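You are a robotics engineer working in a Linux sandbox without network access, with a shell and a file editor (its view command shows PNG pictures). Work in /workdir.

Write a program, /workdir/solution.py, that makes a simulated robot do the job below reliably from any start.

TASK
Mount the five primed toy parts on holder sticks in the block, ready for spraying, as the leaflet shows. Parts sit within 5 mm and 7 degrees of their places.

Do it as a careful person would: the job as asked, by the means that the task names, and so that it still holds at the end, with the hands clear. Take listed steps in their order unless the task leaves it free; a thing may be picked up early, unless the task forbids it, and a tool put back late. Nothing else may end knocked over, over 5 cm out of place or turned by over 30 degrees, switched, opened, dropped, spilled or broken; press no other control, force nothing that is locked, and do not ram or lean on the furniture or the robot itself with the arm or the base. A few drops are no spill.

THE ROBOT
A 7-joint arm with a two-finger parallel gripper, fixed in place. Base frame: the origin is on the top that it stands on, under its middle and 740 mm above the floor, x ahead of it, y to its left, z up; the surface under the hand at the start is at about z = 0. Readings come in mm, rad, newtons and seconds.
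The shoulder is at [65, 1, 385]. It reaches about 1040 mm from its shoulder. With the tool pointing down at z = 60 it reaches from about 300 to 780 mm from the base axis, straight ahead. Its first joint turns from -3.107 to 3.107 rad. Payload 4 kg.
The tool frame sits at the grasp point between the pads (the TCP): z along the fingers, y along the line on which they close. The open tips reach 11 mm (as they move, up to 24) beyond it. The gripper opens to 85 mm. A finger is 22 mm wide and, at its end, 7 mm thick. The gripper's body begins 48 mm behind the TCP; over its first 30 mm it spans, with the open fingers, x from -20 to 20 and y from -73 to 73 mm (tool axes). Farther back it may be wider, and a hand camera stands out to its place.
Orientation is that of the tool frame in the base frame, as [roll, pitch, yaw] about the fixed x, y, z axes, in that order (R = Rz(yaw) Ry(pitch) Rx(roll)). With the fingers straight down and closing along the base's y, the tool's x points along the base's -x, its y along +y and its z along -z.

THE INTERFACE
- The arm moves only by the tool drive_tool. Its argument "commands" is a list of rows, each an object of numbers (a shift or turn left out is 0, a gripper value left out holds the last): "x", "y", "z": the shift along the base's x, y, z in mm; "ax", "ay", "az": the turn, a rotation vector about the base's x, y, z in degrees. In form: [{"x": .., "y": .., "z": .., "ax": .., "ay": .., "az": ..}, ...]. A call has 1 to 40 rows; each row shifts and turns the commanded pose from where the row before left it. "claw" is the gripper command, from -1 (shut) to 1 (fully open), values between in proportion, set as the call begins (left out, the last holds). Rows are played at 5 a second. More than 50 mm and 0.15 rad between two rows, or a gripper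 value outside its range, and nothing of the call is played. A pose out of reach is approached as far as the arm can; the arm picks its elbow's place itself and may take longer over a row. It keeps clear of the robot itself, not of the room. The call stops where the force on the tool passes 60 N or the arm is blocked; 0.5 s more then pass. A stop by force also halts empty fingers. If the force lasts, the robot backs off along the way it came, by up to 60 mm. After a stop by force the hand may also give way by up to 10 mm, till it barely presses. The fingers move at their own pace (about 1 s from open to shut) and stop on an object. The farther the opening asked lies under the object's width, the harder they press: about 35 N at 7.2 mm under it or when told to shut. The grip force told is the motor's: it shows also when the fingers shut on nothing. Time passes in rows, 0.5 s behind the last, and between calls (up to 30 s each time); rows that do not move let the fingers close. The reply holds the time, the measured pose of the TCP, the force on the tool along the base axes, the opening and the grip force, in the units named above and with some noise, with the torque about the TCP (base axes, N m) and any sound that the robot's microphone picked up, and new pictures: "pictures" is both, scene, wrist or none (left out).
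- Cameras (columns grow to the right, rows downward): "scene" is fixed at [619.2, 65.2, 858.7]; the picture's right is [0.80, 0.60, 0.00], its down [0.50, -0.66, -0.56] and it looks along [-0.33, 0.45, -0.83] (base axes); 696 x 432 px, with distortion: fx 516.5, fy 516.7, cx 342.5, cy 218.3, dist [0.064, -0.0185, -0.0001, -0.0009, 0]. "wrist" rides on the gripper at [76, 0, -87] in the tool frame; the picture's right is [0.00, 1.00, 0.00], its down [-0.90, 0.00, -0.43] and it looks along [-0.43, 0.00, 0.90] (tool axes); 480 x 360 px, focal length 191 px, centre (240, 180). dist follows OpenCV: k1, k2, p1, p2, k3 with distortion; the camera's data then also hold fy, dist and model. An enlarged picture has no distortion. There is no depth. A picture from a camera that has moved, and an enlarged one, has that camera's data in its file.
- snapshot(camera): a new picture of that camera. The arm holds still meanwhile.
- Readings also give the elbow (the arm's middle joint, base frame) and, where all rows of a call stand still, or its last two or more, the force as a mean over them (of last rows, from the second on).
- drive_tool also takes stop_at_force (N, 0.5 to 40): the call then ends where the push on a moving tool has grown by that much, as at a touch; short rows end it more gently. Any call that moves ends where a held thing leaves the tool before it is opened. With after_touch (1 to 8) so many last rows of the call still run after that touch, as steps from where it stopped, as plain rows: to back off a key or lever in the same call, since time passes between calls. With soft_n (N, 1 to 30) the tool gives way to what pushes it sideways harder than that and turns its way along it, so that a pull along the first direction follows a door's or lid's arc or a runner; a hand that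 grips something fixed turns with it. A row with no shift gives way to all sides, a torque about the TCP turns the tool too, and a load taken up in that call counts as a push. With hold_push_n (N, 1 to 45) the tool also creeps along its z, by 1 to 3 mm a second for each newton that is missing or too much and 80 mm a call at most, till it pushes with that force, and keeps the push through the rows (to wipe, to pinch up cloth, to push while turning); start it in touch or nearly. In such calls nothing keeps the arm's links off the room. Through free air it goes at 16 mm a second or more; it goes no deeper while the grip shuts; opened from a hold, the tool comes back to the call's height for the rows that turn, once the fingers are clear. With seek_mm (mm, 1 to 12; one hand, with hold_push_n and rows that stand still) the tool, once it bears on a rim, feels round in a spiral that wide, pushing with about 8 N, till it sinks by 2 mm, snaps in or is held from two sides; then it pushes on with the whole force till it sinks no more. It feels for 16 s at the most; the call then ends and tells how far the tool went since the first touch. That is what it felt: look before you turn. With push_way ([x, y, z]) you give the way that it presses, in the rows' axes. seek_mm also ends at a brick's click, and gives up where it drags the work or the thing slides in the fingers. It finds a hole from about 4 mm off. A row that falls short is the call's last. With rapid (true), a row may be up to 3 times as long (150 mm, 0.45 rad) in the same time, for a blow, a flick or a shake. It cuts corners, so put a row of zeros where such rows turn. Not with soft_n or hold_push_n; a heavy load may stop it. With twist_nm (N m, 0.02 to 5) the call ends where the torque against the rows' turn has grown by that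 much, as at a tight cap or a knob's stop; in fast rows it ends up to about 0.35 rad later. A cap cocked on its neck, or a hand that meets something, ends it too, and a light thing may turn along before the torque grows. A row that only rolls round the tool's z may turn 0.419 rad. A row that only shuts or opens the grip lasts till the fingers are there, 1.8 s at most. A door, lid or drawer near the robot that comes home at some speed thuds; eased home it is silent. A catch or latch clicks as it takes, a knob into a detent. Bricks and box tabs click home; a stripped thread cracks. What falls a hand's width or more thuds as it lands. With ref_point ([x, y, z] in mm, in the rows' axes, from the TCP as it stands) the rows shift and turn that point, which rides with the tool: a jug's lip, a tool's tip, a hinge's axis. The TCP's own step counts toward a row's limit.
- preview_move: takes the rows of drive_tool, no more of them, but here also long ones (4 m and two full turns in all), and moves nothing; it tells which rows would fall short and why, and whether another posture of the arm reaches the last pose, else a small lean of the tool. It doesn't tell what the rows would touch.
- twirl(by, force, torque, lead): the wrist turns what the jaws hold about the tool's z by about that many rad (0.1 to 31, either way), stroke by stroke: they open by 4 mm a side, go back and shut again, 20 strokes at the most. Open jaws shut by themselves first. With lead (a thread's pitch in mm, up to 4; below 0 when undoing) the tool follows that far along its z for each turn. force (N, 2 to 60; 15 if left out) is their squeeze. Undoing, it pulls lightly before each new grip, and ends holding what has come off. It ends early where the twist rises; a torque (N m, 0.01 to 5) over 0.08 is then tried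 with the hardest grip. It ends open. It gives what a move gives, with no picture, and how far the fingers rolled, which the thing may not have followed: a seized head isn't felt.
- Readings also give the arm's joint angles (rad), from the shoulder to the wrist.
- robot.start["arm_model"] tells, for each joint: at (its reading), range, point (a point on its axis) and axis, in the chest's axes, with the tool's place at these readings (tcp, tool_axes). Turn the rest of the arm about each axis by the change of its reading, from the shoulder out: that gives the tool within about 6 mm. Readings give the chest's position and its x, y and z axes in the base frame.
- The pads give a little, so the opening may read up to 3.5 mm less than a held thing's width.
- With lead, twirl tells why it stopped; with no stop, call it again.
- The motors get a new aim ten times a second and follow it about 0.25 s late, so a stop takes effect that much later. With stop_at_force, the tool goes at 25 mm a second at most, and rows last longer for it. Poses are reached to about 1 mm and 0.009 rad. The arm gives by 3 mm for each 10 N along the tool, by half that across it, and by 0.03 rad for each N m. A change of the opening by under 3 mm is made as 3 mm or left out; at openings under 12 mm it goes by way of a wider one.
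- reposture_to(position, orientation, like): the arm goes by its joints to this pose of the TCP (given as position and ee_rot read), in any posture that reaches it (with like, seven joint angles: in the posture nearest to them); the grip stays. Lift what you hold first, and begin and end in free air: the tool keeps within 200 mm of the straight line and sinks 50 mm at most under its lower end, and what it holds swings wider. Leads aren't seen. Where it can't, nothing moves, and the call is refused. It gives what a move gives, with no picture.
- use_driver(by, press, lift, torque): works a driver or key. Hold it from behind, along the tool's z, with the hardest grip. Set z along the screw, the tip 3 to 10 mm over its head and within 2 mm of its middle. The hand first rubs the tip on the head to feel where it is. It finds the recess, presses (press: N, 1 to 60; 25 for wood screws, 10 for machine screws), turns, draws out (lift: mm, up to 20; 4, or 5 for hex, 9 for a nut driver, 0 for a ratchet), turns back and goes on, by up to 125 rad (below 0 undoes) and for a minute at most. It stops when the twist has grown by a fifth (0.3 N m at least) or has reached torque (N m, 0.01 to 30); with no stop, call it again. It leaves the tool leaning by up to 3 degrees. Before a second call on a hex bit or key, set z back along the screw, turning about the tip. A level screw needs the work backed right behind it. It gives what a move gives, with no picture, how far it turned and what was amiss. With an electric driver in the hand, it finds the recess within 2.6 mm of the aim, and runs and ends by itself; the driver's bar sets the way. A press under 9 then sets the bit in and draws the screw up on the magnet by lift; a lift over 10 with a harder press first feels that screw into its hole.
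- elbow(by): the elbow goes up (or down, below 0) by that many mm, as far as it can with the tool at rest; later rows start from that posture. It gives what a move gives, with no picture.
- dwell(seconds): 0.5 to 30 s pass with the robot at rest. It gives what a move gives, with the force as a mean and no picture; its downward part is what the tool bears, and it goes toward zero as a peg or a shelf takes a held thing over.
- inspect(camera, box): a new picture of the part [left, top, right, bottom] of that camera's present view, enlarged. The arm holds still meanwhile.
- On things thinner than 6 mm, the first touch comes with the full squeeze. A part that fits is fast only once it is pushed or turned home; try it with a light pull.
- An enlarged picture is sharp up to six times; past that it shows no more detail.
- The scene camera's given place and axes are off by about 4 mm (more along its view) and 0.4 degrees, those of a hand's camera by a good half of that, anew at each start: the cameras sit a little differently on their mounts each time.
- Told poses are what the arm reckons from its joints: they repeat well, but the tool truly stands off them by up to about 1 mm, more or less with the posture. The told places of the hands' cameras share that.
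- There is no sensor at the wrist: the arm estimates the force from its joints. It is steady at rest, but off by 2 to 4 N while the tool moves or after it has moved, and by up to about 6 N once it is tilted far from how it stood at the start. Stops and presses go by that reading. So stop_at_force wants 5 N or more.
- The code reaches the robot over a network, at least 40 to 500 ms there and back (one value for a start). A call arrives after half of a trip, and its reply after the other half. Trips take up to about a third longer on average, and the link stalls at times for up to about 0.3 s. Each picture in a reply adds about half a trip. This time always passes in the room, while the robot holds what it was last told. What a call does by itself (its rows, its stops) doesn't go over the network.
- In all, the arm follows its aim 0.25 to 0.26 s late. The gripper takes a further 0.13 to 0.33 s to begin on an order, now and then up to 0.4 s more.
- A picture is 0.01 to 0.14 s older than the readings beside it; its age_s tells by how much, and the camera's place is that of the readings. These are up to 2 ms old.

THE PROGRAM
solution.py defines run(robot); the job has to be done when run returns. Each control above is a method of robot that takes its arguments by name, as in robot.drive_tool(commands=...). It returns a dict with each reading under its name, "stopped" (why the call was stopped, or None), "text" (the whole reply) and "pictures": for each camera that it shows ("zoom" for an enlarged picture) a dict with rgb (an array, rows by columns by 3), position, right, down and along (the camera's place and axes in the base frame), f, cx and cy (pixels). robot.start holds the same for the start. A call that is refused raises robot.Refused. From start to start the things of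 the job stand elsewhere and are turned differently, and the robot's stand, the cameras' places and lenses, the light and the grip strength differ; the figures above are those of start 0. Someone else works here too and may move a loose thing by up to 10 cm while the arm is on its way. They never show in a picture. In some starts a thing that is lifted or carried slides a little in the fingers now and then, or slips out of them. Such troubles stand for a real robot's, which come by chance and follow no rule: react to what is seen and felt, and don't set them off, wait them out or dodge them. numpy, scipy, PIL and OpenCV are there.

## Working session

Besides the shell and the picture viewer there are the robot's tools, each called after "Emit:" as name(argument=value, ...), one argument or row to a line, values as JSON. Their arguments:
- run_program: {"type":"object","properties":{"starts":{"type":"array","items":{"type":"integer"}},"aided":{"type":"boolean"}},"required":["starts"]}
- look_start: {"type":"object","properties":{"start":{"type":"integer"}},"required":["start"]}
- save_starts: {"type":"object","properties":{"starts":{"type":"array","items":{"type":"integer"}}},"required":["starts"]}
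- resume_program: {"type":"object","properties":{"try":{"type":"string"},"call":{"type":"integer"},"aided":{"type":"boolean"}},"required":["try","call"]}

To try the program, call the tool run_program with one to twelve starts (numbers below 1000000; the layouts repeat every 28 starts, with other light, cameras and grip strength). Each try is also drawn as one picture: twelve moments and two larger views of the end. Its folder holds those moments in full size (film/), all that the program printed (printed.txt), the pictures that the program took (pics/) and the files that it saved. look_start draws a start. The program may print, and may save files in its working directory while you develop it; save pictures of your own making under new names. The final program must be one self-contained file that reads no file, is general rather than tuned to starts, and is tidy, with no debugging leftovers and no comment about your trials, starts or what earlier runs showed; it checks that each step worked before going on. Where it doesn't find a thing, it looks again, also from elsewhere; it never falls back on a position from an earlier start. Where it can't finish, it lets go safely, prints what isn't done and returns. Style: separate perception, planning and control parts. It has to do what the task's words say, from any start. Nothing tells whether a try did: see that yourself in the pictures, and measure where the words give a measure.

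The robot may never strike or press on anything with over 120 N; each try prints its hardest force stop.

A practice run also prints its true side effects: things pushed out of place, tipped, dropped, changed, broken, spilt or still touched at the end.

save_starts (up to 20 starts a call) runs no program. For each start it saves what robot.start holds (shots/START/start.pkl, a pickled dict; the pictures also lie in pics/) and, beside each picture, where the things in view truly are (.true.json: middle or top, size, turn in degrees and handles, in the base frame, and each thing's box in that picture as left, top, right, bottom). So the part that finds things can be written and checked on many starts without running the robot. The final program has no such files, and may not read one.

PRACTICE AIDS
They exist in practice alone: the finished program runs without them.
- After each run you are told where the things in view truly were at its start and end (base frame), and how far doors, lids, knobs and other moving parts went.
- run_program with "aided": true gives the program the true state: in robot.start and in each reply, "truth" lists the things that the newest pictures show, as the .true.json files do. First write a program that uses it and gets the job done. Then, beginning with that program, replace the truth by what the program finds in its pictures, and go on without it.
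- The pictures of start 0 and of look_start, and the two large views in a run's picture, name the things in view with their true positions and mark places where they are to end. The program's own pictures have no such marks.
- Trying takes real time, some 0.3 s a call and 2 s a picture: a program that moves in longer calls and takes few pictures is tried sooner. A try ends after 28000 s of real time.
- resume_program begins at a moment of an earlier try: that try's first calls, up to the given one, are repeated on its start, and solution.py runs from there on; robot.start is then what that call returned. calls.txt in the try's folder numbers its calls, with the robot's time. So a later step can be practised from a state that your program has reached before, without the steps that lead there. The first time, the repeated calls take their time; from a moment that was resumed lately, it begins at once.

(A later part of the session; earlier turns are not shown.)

```bash
cd /workdir; md5sum solution.py sol.py final_solution.py; wc -l src/*.py
```

```text
30f40b5519268cf5c76f8b68a1cc96ed  solution.py
30f40b5519268cf5c76f8b68a1cc96ed  sol.py
30f40b5519268cf5c76f8b68a1cc96ed  final_solution.py
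   366 src/1_model.py
   743 src/2_perception.py
   532 src/3_planning.py
    92 src/4_control.py
   552 src/5_job.py
  2285 total
```

```bash
cd /workdir; cat src/5_job.py
```

```text
# ======================================================================================================================
# The job
# ======================================================================================================================

class Job:
    MOST_TROUBLES, MOST_TRIPS, MOST_PUSHES = 16, 70, 10
    CERTAIN, CLEAR, SEEN, FAINT = 0.52, 0.39, 0.3, 0.22  # how well a thing's outline is matched
    WELL_SEATED, SEATED = (3.3, 4.5), (5.0, 7.0)  # how far (mm, degrees) a thing should be, and may be, off its place
    PROBES = (0, 0), (1.5, 0), (-1.5, 0), (0, 1.5), (0, -1.5)  # aims round a mouth: along the pads and across them

    def __init__(self, robot):
        self.setbacks = (Trouble, robot.Refused, ValueError)  # the last where a fit has nothing to go on
        self.arm = Arm(robot)
        self.eyes = Eyes(robot, self.arm)
        self.planner = Planner(self.arm.kinematics, self.eyes.lens(self.eyes.scene))
        self.world = None
        self.held = None  # in the tool's frame
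        self.in_doubt = False  # of how the held thing lies in the fingers
        self.is_due = True  # whether the held thing is to be mounted, and not only to be put aside
        self.calibrated = False
        self.lost = 0  # how many things the last search didn't find
        self.suspects = []  # finds that have led to nothing
        self.false_alarms = 0
        self.deliveries = 0  # how often the held thing has been on its way
        self.tried_seats = set()  # those that a thing has been brought to
        self.mountings = Counter()  # how often each seat has been filled

    def run(self):
        troubles = trips = 0
        surveyed = current = False
        while troubles < self.MOST_TROUBLES and trips < self.MOST_TRIPS:
            try:
                if not current:
                    self.survey()
                    surveyed = current = True
                if self.held or self.open_steps():
                    trips, surveyed = trips + 1, False
                    current = self.deliver() if self.held else self.take_on_next()
                elif surveyed:
                    break
                else:
                    current = False
            except self.setbacks as trouble:
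                print("Trouble:", trouble)
                troubles, current = troubles + 1, False
        self.wind_up()

    def open_steps(self):
        """The kinds that wait to be mounted and are at hand, in the leaflet's order."""
        at_hand = {thing.kind for thing in self.world.loose}
        return [kind for kind in KIT if kind in at_hand and self.world.free_holes(kind)]

    def take_on_next(self):
        """Begins the first open step: fetches a thing for it or, where none can be gripped, one that lies in the way,
        or else pushes one free. Returns whether all places are still known."""
        world = self.world
        for kind in self.open_steps():
            wanted = [thing for thing in world.loose if thing.kind is kind]
            in_the_way = [thing for thing in world.loose
                          if thing.kind is not kind and min(gap_between(thing, other) for other in wanted) < 25]
            for things, self.is_due in ((wanted, True), (in_the_way, False)):
                grasp = self.planner.choose_grasp(world, things, self.arm.angles, self.is_due)
                if grasp:
                    self.fetch(grasp)
                    return True
            for thing in wanted if len(self.planner.pushed) < self.MOST_PUSHES else []:
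                push = self.planner.choose_push(world, thing, self.arm.angles)
                if push:
                    self.nudge(push)
                    return False
            self.suspects += wanted
        raise Trouble("none of the things that are left can be gripped")

    def wind_up(self):
        """Leaves the hand empty and clear, and tells what isn't done."""
        for _ in range(8):
            try:
                if not self.held:
                    self.rise_to(300)
                    break
                self.is_due = False
                self.deliver()
            except self.setbacks as trouble:
                print("Trouble:", trouble)
        done = Counter(kind for kind, _ in self.world.mounted) if self.world else Counter()
        left = [f"{count} x {kind.name}" for kind, count in (Counter(KIT) - done).items()]
        print("Not mounted: " + ", ".join(left) if left else "All five parts are mounted.")

    # Moving

    def check_grip(self):
        """A thing that has left the fingers may stand right beside them, so the hand draws back with care."""
        if self.held and self.arm.opening < 0.6 * self.held.kind.width:
            thing = self.carried_thing()
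            self.world.loose.append(thing)
            self.let_go()
            raise Trouble(f"the {thing.kind.name} has left the fingers")

    def check_move(self, arrived):
        self.check_grip()
        if not arrived:
            raise Trouble(f"a move fell short ({self.arm.stopped})")

    def rise_to(self, height):
        if self.arm.pose[2, 3] < height:
            self.arm.glide(shifted(self.arm.pose, UP * (height - self.arm.pose[2, 3])), pace=40)

    def travel(self, stance):
        """Brings the tool to a stance's hover."""
        if not stance:
            raise Trouble("no pose of the arm is free for the next step")
        route = self.planner.route(self.world, self.arm.angles, stance.angles, self.arm.opening, self.held)
        self.planner.shunned.append(stance.pose)
        if not route:
            self.rise_to(self.arm.pose[2, 3] + 60)
            raise Trouble("no free way to the next pose")
        for angles in route:
            self.check_move(self.arm.swing(angles))
        self.planner.shunned.pop()

    def let_go(self):
        """Opens the fingers round the held thing, which now stands by itself, and draws back."""
        opening, clear = self.planner.way_out(Space(self.world), self.arm.pose, self.arm.angles, self.held.kind)
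        self.arm.open_to(opening)
        self.held = None
        self.check_move(self.arm.glide(clear))

    # Looking

    def carried_thing(self):
        return Thing(self.held.kind, self.arm.pose @ self.held.pose)

    def in_sight(self):
        return self.world.things + ([self.carried_thing()] if self.held else [])

    def missing(self, *kinds):
        return sum(KIT[kind] for kind in kinds) - sum(thing.kind in kinds for thing in self.in_sight())

    def blinded(self, views, things=()):
        for view in views:
            view.add_blinds([thing.solid.grown(-1) for thing in (self.world.block, self.world.leaflet, *things)])
        return views

    def look_at(self, points, margin=15.0):
        return self.blinded([self.eyes.look(camera, points, margin) for camera in (self.eyes.wrist, self.eyes.scene)])

    def look_from(self, target, distance, headings, slant=0):
        self.travel(self.planner.viewpoint(Space(self.world), target, distance, headings, slant, self.arm.angles))

    def look_over_board(self, target=(0, 0, 0), slant=0):
        """Takes the hand camera to where it overlooks a place, given in the board's frame."""
        board = self.world.board
        self.look_from(carried(board.pose, [target])[0], 450, yaw_of(board.pose) + np.array([0, np.pi]), slant)

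    def look_aside(self, side):
        self.look_over_board((0, 220 * side, 60), 15)
        return self.eyes.look(self.eyes.wrist)

    def get_bearings(self):
        """Finds the board, the leaflet and the block."""
        self.rise_to(380)
        board = find_board([self.eyes.look(self.eyes.scene)])
        if board.evidence < 0.25:
            self.rise_to(self.arm.pose[2, 3] + 100)
            board = find_board([self.eyes.look(camera) for camera in (self.eyes.scene, self.eyes.wrist)])
        if board.evidence < 0.1:
            raise Trouble("the board isn't in sight")
        level = pose_of(board.middle * [1, 1, 0] + UP * BOARD_TOP, yawed(yaw_of(board.pose)))
        world = self.world = World(Thing(BOARD, level))
        self.look_over_board()
        wide = [self.eyes.look(camera) for camera in (self.eyes.scene, self.eyes.wrist)]
        world.board = refound_board(world.board, wide[1:])
        if world.board.match < self.SEEN:
            raise Trouble("the hand camera doesn't find the board")
        wide += [self.look_aside(side) for side in (-1, 1)]
        shift_camera(wide[0], refound_board(world.board, wide[:1]).middle - world.board.middle)
        world.leaflet = find_leaflet(wide, world.board)
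        world.block = find_block(wide[:2], world.board)
        self.calibrate(wide)
        fit({world.leaflet: LEAFLET_PLAY}, wide, (10, 6, 4, 2))

    def calibrate(self, wide):
        """Learns from close looks at the block how the cameras truly sit. A second try looks from other places."""
        world, eyes = self.world, self.eyes
        scene = eyes.look(eyes.scene, world.block.solid.rim_points(300), 40)
        close, poses, heading = [], [], np.arctan2(self.arm.pose[1, 1], self.arm.pose[0, 1])
        for turned, distance, slant in ((0, 230, 0), (2.0, 280, 30), (-2.0, 280, 30)):
            self.look_from(world.block.middle, distance, [heading + turned], slant)
            close.append(eyes.look(eyes.wrist, world.block.solid.rim_points(300), 30))
            poses.append(self.arm.pose)
        world.block = calibrate_hand_camera(world.block, close)
        world.board = refound_board(world.board, wide[1:])
        calibrate_scene_camera(world, wide[0], scene)
        fit({world.block: ON_THE_LEVEL, world.board: ON_THE_LEVEL, eyes.wrist: HAND_CAMERA_PLAY,
             eyes.scene: SCENE_CAMERA_PLAY}, close + wide + [scene], (3, 2, 1, 1))
        if min(match_of(world.block, [view])[0] for view in close + [scene]) < self.SEEN:
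            eyes.wrist.pose, eyes.scene.pose = np.eye(4), np.eye(4)
            self.planner.shunned += poses
            raise Trouble("the pictures of the block don't agree")
        self.calibrated = True

    def survey(self):
        """Finds all things anew, and looks from further places while any is missing. Suspect finds come last."""
        if not self.calibrated:
            self.get_bearings()
        if not self.held:
            self.arm.open_to(max(self.arm.opening, 26))
        suspects = []
        for along, slant in ((0, 0), (200, 15), (-200, 15), (0, 30)):
            self.look_over_board((along, 0, 0), slant)
            self.take_stock(again=slant > 0)
            suspects += [thing for thing in self.world.loose if self.is_suspect(thing)]
            self.world.loose = [thing for thing in self.world.loose if thing not in suspects]
            if self.missing(*KIT) <= self.lost:
                break
        for thing in suspects:
            self.admit(thing, [], self.FAINT)
        self.lost, self.suspects = self.missing(*KIT), []
        if self.lost:
            print("Not all things are in sight.")

    def is_suspect(self, thing):
        return any(other.kind is thing.kind and is_near(thing, other, 8, 180) for other in self.suspects)

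    def take_stock(self, again):
        """Checks what was known, then seeks the rest. Looking again, it keeps hidden finds and takes fainter ones."""
        world, least = self.world, self.FAINT if again else self.SEEN
        tiles = [carried(world.board.pose, grid((150, 180), 30, (0, 40)) + [x, 0, 0]) for x in (-290, 0, 290)]
        views = [self.eyes.look(camera, tile) for tile in tiles for camera in (self.eyes.wrist, self.eyes.scene)]
        self.refind_slabs(views)
        former, world.loose = world.loose, []
        if self.tried_seats:
            self.check_seats()
        self.blinded(views, world.mounted.values())
        for thing in [thing for thing in former if not self.is_suspect(thing)]:
            found = follow(thing, views, former)
            if found.shown > 0.5 and is_near(found, thing, 4, 6):
                self.admit(found, views, least)
            elif again and found.shown <= 0.5:
                self.admit(thing, [], least)
        put_off = []
        for thing, bonus in self.guesses(views):
            if thing.match + bonus > self.CERTAIN and not self.is_suspect(thing):
                self.admit(thing, views, least)
            else:
                put_off.append((thing.match + bonus - self.is_suspect(thing), thing))
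        for _, thing in sorted(put_off, key=lambda guess: -guess[0]):
            self.admit(thing, views, least)
        for kind in STICKS:
            if again and self.missing(kind):
                close = self.look_at(world.block.solid.rim_points(300), 100)
                for stick in sticks_at_block(kind, close, world, self.in_sight()):
                    self.admit(stick, close, self.SEEN)
        lying = [thing for thing in world.loose if thing.kind in STICKS]
        if lying and world.rack is None:
            world.rack = find_rack(world.board, lying)
        world.loose = [racked(thing, views, world, self.in_sight()) for thing in world.loose]

    def refind_slabs(self, views):
        """Follows the board, which slides under a light push, and finds the block wherever it has got to."""
        world = self.world
        board = best_fit([Thing(BOARD, world.board.pose)], views, (8, 4, 2, 1), others=self.in_sight())
        if board.match > self.SEEN:
            world.board = board
        play = LEANING if world.block_may_lean else ON_THE_LEVEL
        block = best_fit([Thing(BLOCK, world.block.pose)], views, (3, 2, 1), play, self.in_sight())
        if block.match < self.SEEN:
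            block = find_block(views, world.board, world.block)
        if block.match < 0.6 * self.SEEN:
            raise Trouble("the block isn't in sight")
        world.block = block

    def admit(self, thing, views, least):
        """Enters a find as a loose thing, if it matches well enough, has its room, and the kit has one left for it."""
        if (thing.match > least and self.missing(thing.kind) and not overlaps(thing, self.in_sight())
                and (thing.kind in PARTS or not views or is_stick_coloured(thing, views, self.world.board))):
            self.world.loose.append(thing)

    def guesses(self, views):
        """Guesses at things, each with a bonus on its match, for as long as such things are missing."""
        world = self.world
        for cork in cork_spots(views, world, self.in_sight()):
            if self.missing(*STICKS):
                yield from identify_stick(cork, views, world, self.in_sight())
        for middle in round_spots(views, world, self.in_sight()) if self.missing(*PARTS) else []:
            kinds = [kind for kind in PARTS if self.missing(kind)]
            if kinds:
                close = self.blinded([self.eyes.look(self.eyes.scene, middle[None], 45)], world.mounted.values())
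                white = whiteness(middle, views, world.board)
                yield identify_part(middle, close + views, world, kinds, white, self.in_sight()), 0

    def check_seats(self):
        """Looks at each seat that has been tried. What is hidden there keeps its entry."""
        world, capped = self.world, set()
        expected = {key: world.seated(*key) for key in self.tried_seats}
        world.mounted = {key: expected[key] for key in world.mounted}
        views = self.look_at(np.vstack([on_axis(thing, (25, thing.kind.length)) for thing in expected.values()]), 45)
        for key in sorted(expected, key=lambda key: key[0] in STICKS):
            kind, hole = key
            if key in capped:
                world.mounted[key] = expected[key]
                continue
            found = follow(expected[key], views, self.in_sight())
            if found.shown < 0.3:
                is_there = key in world.mounted
            else:
                least = self.FAINT if world.mounted.pop(key, None) else self.CLEAR
                if found.match < self.CLEAR:
                    caught = caught_at_seat(expected[key], views, self.in_sight())
                    found = caught if caught.shown > 0.5 and caught.match > self.CLEAR else found
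                is_there = found.match > least and self.missing(kind)
                if is_there:
                    self.book(found, hole)
            if is_there:
                capped.add((HOLDER[kind], hole))

    def book(self, thing, hole):
        """Enters a thing that was seen at a seat as mounted, or as loose if it has to be mounted anew."""
        key = thing.kind, hole
        limits = self.WELL_SEATED if thing.kind in PARTS and self.mountings[key] < 3 else self.SEATED
        if is_near(thing, self.world.seated(*key), *limits):
            self.world.mounted[key] = thing
        else:
            print(f"A {thing.kind.name} sits askew.")
            self.world.loose.append(thing)

    def check_surroundings(self):
        """Raises trouble if something has been moved since it was last seen."""
        world, eyes = self.world, self.eyes
        views = self.blinded([eyes.look(eyes.wrist), eyes.look(eyes.scene, world.board.solid.rim_points(700))])
        gone = [thing for thing in world.loose + [world.block] if has_gone(thing, views, self.in_sight())]
        if gone and self.false_alarms < 2:
            self.false_alarms += 1
            raise Trouble(f"a {gone[0].kind.name} isn't where it was")

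    # Handling

    def fetch(self, grasp):
        """Picks a thing up, unless a closer look calls for a new plan."""
        world, arm = self.world, self.arm
        planned, stance, kind = grasp.thing, grasp.stance, grasp.thing.kind
        arm.open_to(grasp.opening)
        self.travel(stance)
        self.check_surroundings()
        views, others = self.look_at(planned.balls()[:, :3], 30), [t for t in world.things if t is not planned]
        thing = follow(planned, views, others)
        if kind in STICKS and abs(axis_of(thing.pose)[2]) < 0.5:
            thing = racked(resloped(thing, views, world, others), views, world, others)
        if kind in PARTS and thing.middle[2] < world.floor_at(thing.middle) + 30:
            thing = identify_part(thing.middle + axis_of(thing.pose), views, world, [kind], others=others)
        if thing.match < self.FAINT:
            self.planner.shunned.append(stance.pose)
            self.suspects.append(planned)
            raise Trouble(f"the {kind.name} isn't where it was")
        world.loose[world.loose.index(planned)] = thing
        if not is_near(thing, planned, 5, 10):
            return
        target = self.planner.adjusted(world, grasp, thing)
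        way_back = place_of(stance.hover) - place_of(stance.pose)
        self.check_move(arm.glide(shifted(target, way_back * 0.7)))
        arrived = arm.glide(target, pace=5, stop_at_force=12) and arm.settle(target)
        if arrived:
            in_hand = inverse(arm.pose) @ thing.pose
            arm.open_to(0)
        if not arrived or not -5 < arm.opening - kind.width < (2 if kind in STICKS else 8):
            self.planner.shunned.append(stance.pose)
            opening = arm.opening
            self.suspects += [thing] * (opening < 3)
            arm.open_to(max(grasp.opening, opening + 6))
            arm.glide(shifted(arm.pose, way_back))
            raise Trouble(f"the grip on the {kind.name} failed at an opening of {opening:.0f} mm")
        world.loose.remove(thing)
        self.held, self.deliveries = Thing(kind, in_hand), 0
        rise = HOLE_DEPTH + 5 if thing.middle[2] > BLOCK_TOP + 8 else 12  # what is on a seat is drawn straight off
        self.check_move(arm.glide(shifted(arm.pose, UP * rise), pace=6))
        self.check_move(arm.glide(shifted(arm.pose, self.planner.lift_off(world, self.held, arm.angles, way_back))))
        self.measure_held(self.look_at(self.carried_thing().balls()[:, :3], 45))

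    def nudge(self, push):
        """Pushes a thing along with the shut fingers, as far as it goes easily."""
        arm = self.arm
        arm.open_to(0)
        self.travel(push.stance)
        self.check_surroundings()
        if arm.glide(push.stance.pose, pace=5, stop_at_force=12):
            arm.glide(shifted(push.stance.pose, push.shift), pace=2, stop_at_force=8)
            arm.glide(shifted(arm.pose, -3 * unit(push.shift)))
        self.rise_to(push.stance.hover[2, 3])

    def measure_held(self, views):
        """Finds the held thing anew. The hand camera alone, which sees it end on, isn't trusted with a big change."""
        expected = self.carried_thing()
        thing = find_held(expected, self.arm.pose, views, self.world.things)
        is_credible = is_near(thing, expected, 8, 10) or is_borne_out(thing, views[1:], self.SEEN)
        self.in_doubt = is_refuted(thing, views) or not is_credible
        if thing.match > self.SEEN and not self.in_doubt:
            self.held.pose = inverse(self.arm.pose) @ thing.pose

    def examine_held(self):
        """Shows the held thing to the scene camera, to settle how it lies in the fingers."""
        stance = self.planner.showing(self.world, self.held, self.arm.angles)
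        self.travel(stance)
        self.planner.shunned.append(stance.pose)
        self.measure_held(self.look_at(self.carried_thing().balls()[:, :3], 60))

    def deliver(self):
        """Mounts the held thing, or sets it down for a better grip. Returns whether all places are still known."""
        self.deliveries += 1
        if self.in_doubt and self.deliveries <= 4:
            self.examine_held()
        may_mount = self.is_due and self.deliveries <= 3
        hole, stance = self.planner.delivery(self.world, self.held, self.arm.angles, may_mount)
        if hole is None:
            self.set_down(stance)
            return False
        key = self.held.kind, hole
        self.mount(hole, stance)
        return bool(self.held) or key in self.world.mounted

    def aimed(self, place, axis):
        """The nearest tool pose that puts the held thing's foot at a place, and its axis that way."""
        thing = self.carried_thing().pose
        return pose_of(place, aligning(axis_of(thing), axis)) @ shifted(self.arm.pose, -place_of(thing))

    def set_down(self, stance):
        self.travel(stance)
        goal = stance.pose @ self.held.pose
        self.check_surroundings()
        self.measure_held(self.look_at(self.carried_thing().balls()[:, :3], 30))
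        if self.in_doubt and self.deliveries < 4:
            return
        target = self.aimed(place_of(goal), axis_of(goal))
        self.check_move(self.arm.glide(shifted(target, UP * 30)))
        self.arm.glide(target, pace=4, stop_at_force=12)
        self.check_grip()
        self.world.loose.append(self.carried_thing())
        self.let_go()

    def sight_seat(self, hole):
        """Measures the held thing and its seat in the same pictures. Returns the middle of the hole's or cork's top."""
        world, kind, arm = self.world, self.held.kind, self.arm
        key = HOLDER[kind], hole
        holder = Thing(key[0], world.mounted[key].pose) if kind in PARTS else None
        mouth = world.seat(kind, hole, CORK_LENGTH if holder else HOLE_DEPTH)
        spots = np.vstack([self.carried_thing().balls()[:, :3], mouth, world.seat(*key, HOLE_DEPTH)])
        views = self.look_at(spots, 45)
        views[1].camera = Camera("scene", self.eyes.scene.pose)
        self.measure_held(views)
        thing, block, lean = self.carried_thing(), Thing(BLOCK, world.block.pose), 0.7 * world.block_may_lean
        plays = {thing: held_play(arm.pose), block: Play((2, 2, 0.7), (lean, lean, 0.5)),
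                 views[1].camera: Play((1, 1, 1), (0, 0, 0))}
        others = [t for k, t in world.mounted.items() if k != key] + world.loose + [thing]
        if holder:
            plays[holder] = Play((1.5, 1.5, 0.7), (1, 1, 0))
            others.append(holder)
        fit(plays, views, (3, 2, 1, 0.7), others)
        seat = holder if holder and holder.shown > 0.2 else block
        if seat.shown > 0.2 and seat.match < self.FAINT:
            raise Trouble(f"the seat of the {kind.name} isn't where it was")
        self.held.pose = inverse(arm.pose) @ thing.pose
        if block.match >= self.FAINT:
            world.block = block
        if holder:
            world.mounted[key] = holder
            return carried(holder.pose, [UP * holder.kind.length])[0]
        return world.seat(kind, hole, HOLE_DEPTH)

    def mount(self, hole, stance):
        """Brings the held thing onto its seat and lets go, unless it has slid so far that a new plan is needed."""
        world, kind, arm = self.world, self.held.kind, self.arm
        planned = self.held.pose
        gap = max((stance.pose @ planned)[2, 3] - world.seat(kind, hole)[2], 0) + 0.5

        def plan_holds():
            slid, turned = map(np.linalg.norm, pose_error(planned, self.held.pose))
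            seated = self.aimed(world.seat(kind, hole, gap), world.upright)
            room = min(Space(world).hand_room(seated, open_width(kind), kind.width))
            return not self.in_doubt and slid < 20 and turned < 0.3 and room > 0

        self.tried_seats.add((kind, hole))
        self.travel(stance)
        self.check_surroundings()
        mouth = self.sight_seat(hole)
        for probe in self.PROBES[:1 + 2 * self.deliveries]:
            if plan_holds():
                self.check_move(arm.glide(self.aimed(mouth + UP * 8, world.upright), pace=5, stop_at_force=16))
                mouth = self.sight_seat(hole)
            if not plan_holds():
                self.rise_to(stance.hover[2, 3])
                return
            across = unit(arm.pose[:3, 1] * [1, 1, 0])
            aim = mouth + world.upright * 3 + np.dot(probe, [np.cross(UP, across), across])
            self.check_move(arm.settle(self.aimed(aim, world.upright)))
            start = arm.pose
            if self.push_home(mouth, world.seat(kind, hole, gap)) and self.looks_seated(hole, gap):
                return self.leave_mounted(hole)
            self.rise_to(start[2, 3] + 5)
        self.planner.shunned.append(stance.pose)
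        self.in_doubt = True
        self.rise_to(stance.hover[2, 3])
        raise Trouble(f"the {kind.name} doesn't go onto its seat")

    def push_home(self, mouth, seat):
        """Lowers the held thing straight from over the mouth, then onto its seat. Returns whether it got there, or
        so far that a part slides home once it is let go."""
        def over(point):
            return self.carried_thing().pose[2, 3] - point[2]

        arm, up = self.arm, self.world.upright
        if arm.glide(shifted(arm.pose, -up * (over(mouth) + 8)), pace=2, stop_at_force=16) and over(mouth) < -4.5:
            arm.glide(self.aimed(seat, up), pace=4, stop_at_force=30)
        self.check_grip()
        return over(seat) < (8 if self.held.kind in PARTS else 3)

    def looks_seated(self, hole, gap):
        """Whether the pictures leave the held thing on its seat, and don't show it pushed aside in the fingers."""
        views = self.look_at(self.carried_thing().balls()[:, :3], 30)
        thing = find_held(self.carried_thing(), self.arm.pose, views, self.world.things)
        off = on_axis(thing, [20])[0] - self.world.seat(thing.kind, hole, 20)  # about the mouth's height
        rise, lean = (10, 15) if thing.kind in PARTS else (6, 8)
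        return (np.linalg.norm(off[:2]) < 4 and off[2] < gap + rise and degrees_between(axis_of(thing.pose), UP) < lean
                and not is_refuted(thing, views))

    def leave_mounted(self, hole):
        """Lets go of a seated thing and checks that it stays in its place."""
        world, kind = self.world, self.held.kind
        if kind in PARTS:
            self.right_holder(hole)
        placed = world.seated(kind, hole)
        self.mountings[kind, hole] += 1
        self.false_alarms = 0
        world.mounted[kind, hole] = placed
        self.let_go()
        thing = follow(placed, self.look_at(placed.balls()[:, :3], 30), world.things)
        if thing.match < self.FAINT:
            raise Trouble(f"the {kind.name} isn't seen on its seat")
        del world.mounted[kind, hole]
        self.book(thing, hole)

    def right_holder(self, hole):
        """A leaning stick has its foot at the wall of its hole: tilting it the other way brings the foot back."""
        holder = self.world.mounted[HOLDER[self.held.kind], hole]
        lean = (axis_of(holder.pose) - self.world.upright) * [1, 1, 0]
        if np.linalg.norm(lean) > 0.018:
            upright = self.arm.pose
            self.arm.glide(shifted(upright, -unit(lean) * 0.018 * holder.kind.length), pace=1)
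            self.arm.glide(upright, pace=1)
        self.check_grip()


def run(robot):
    Job(robot).run()
```

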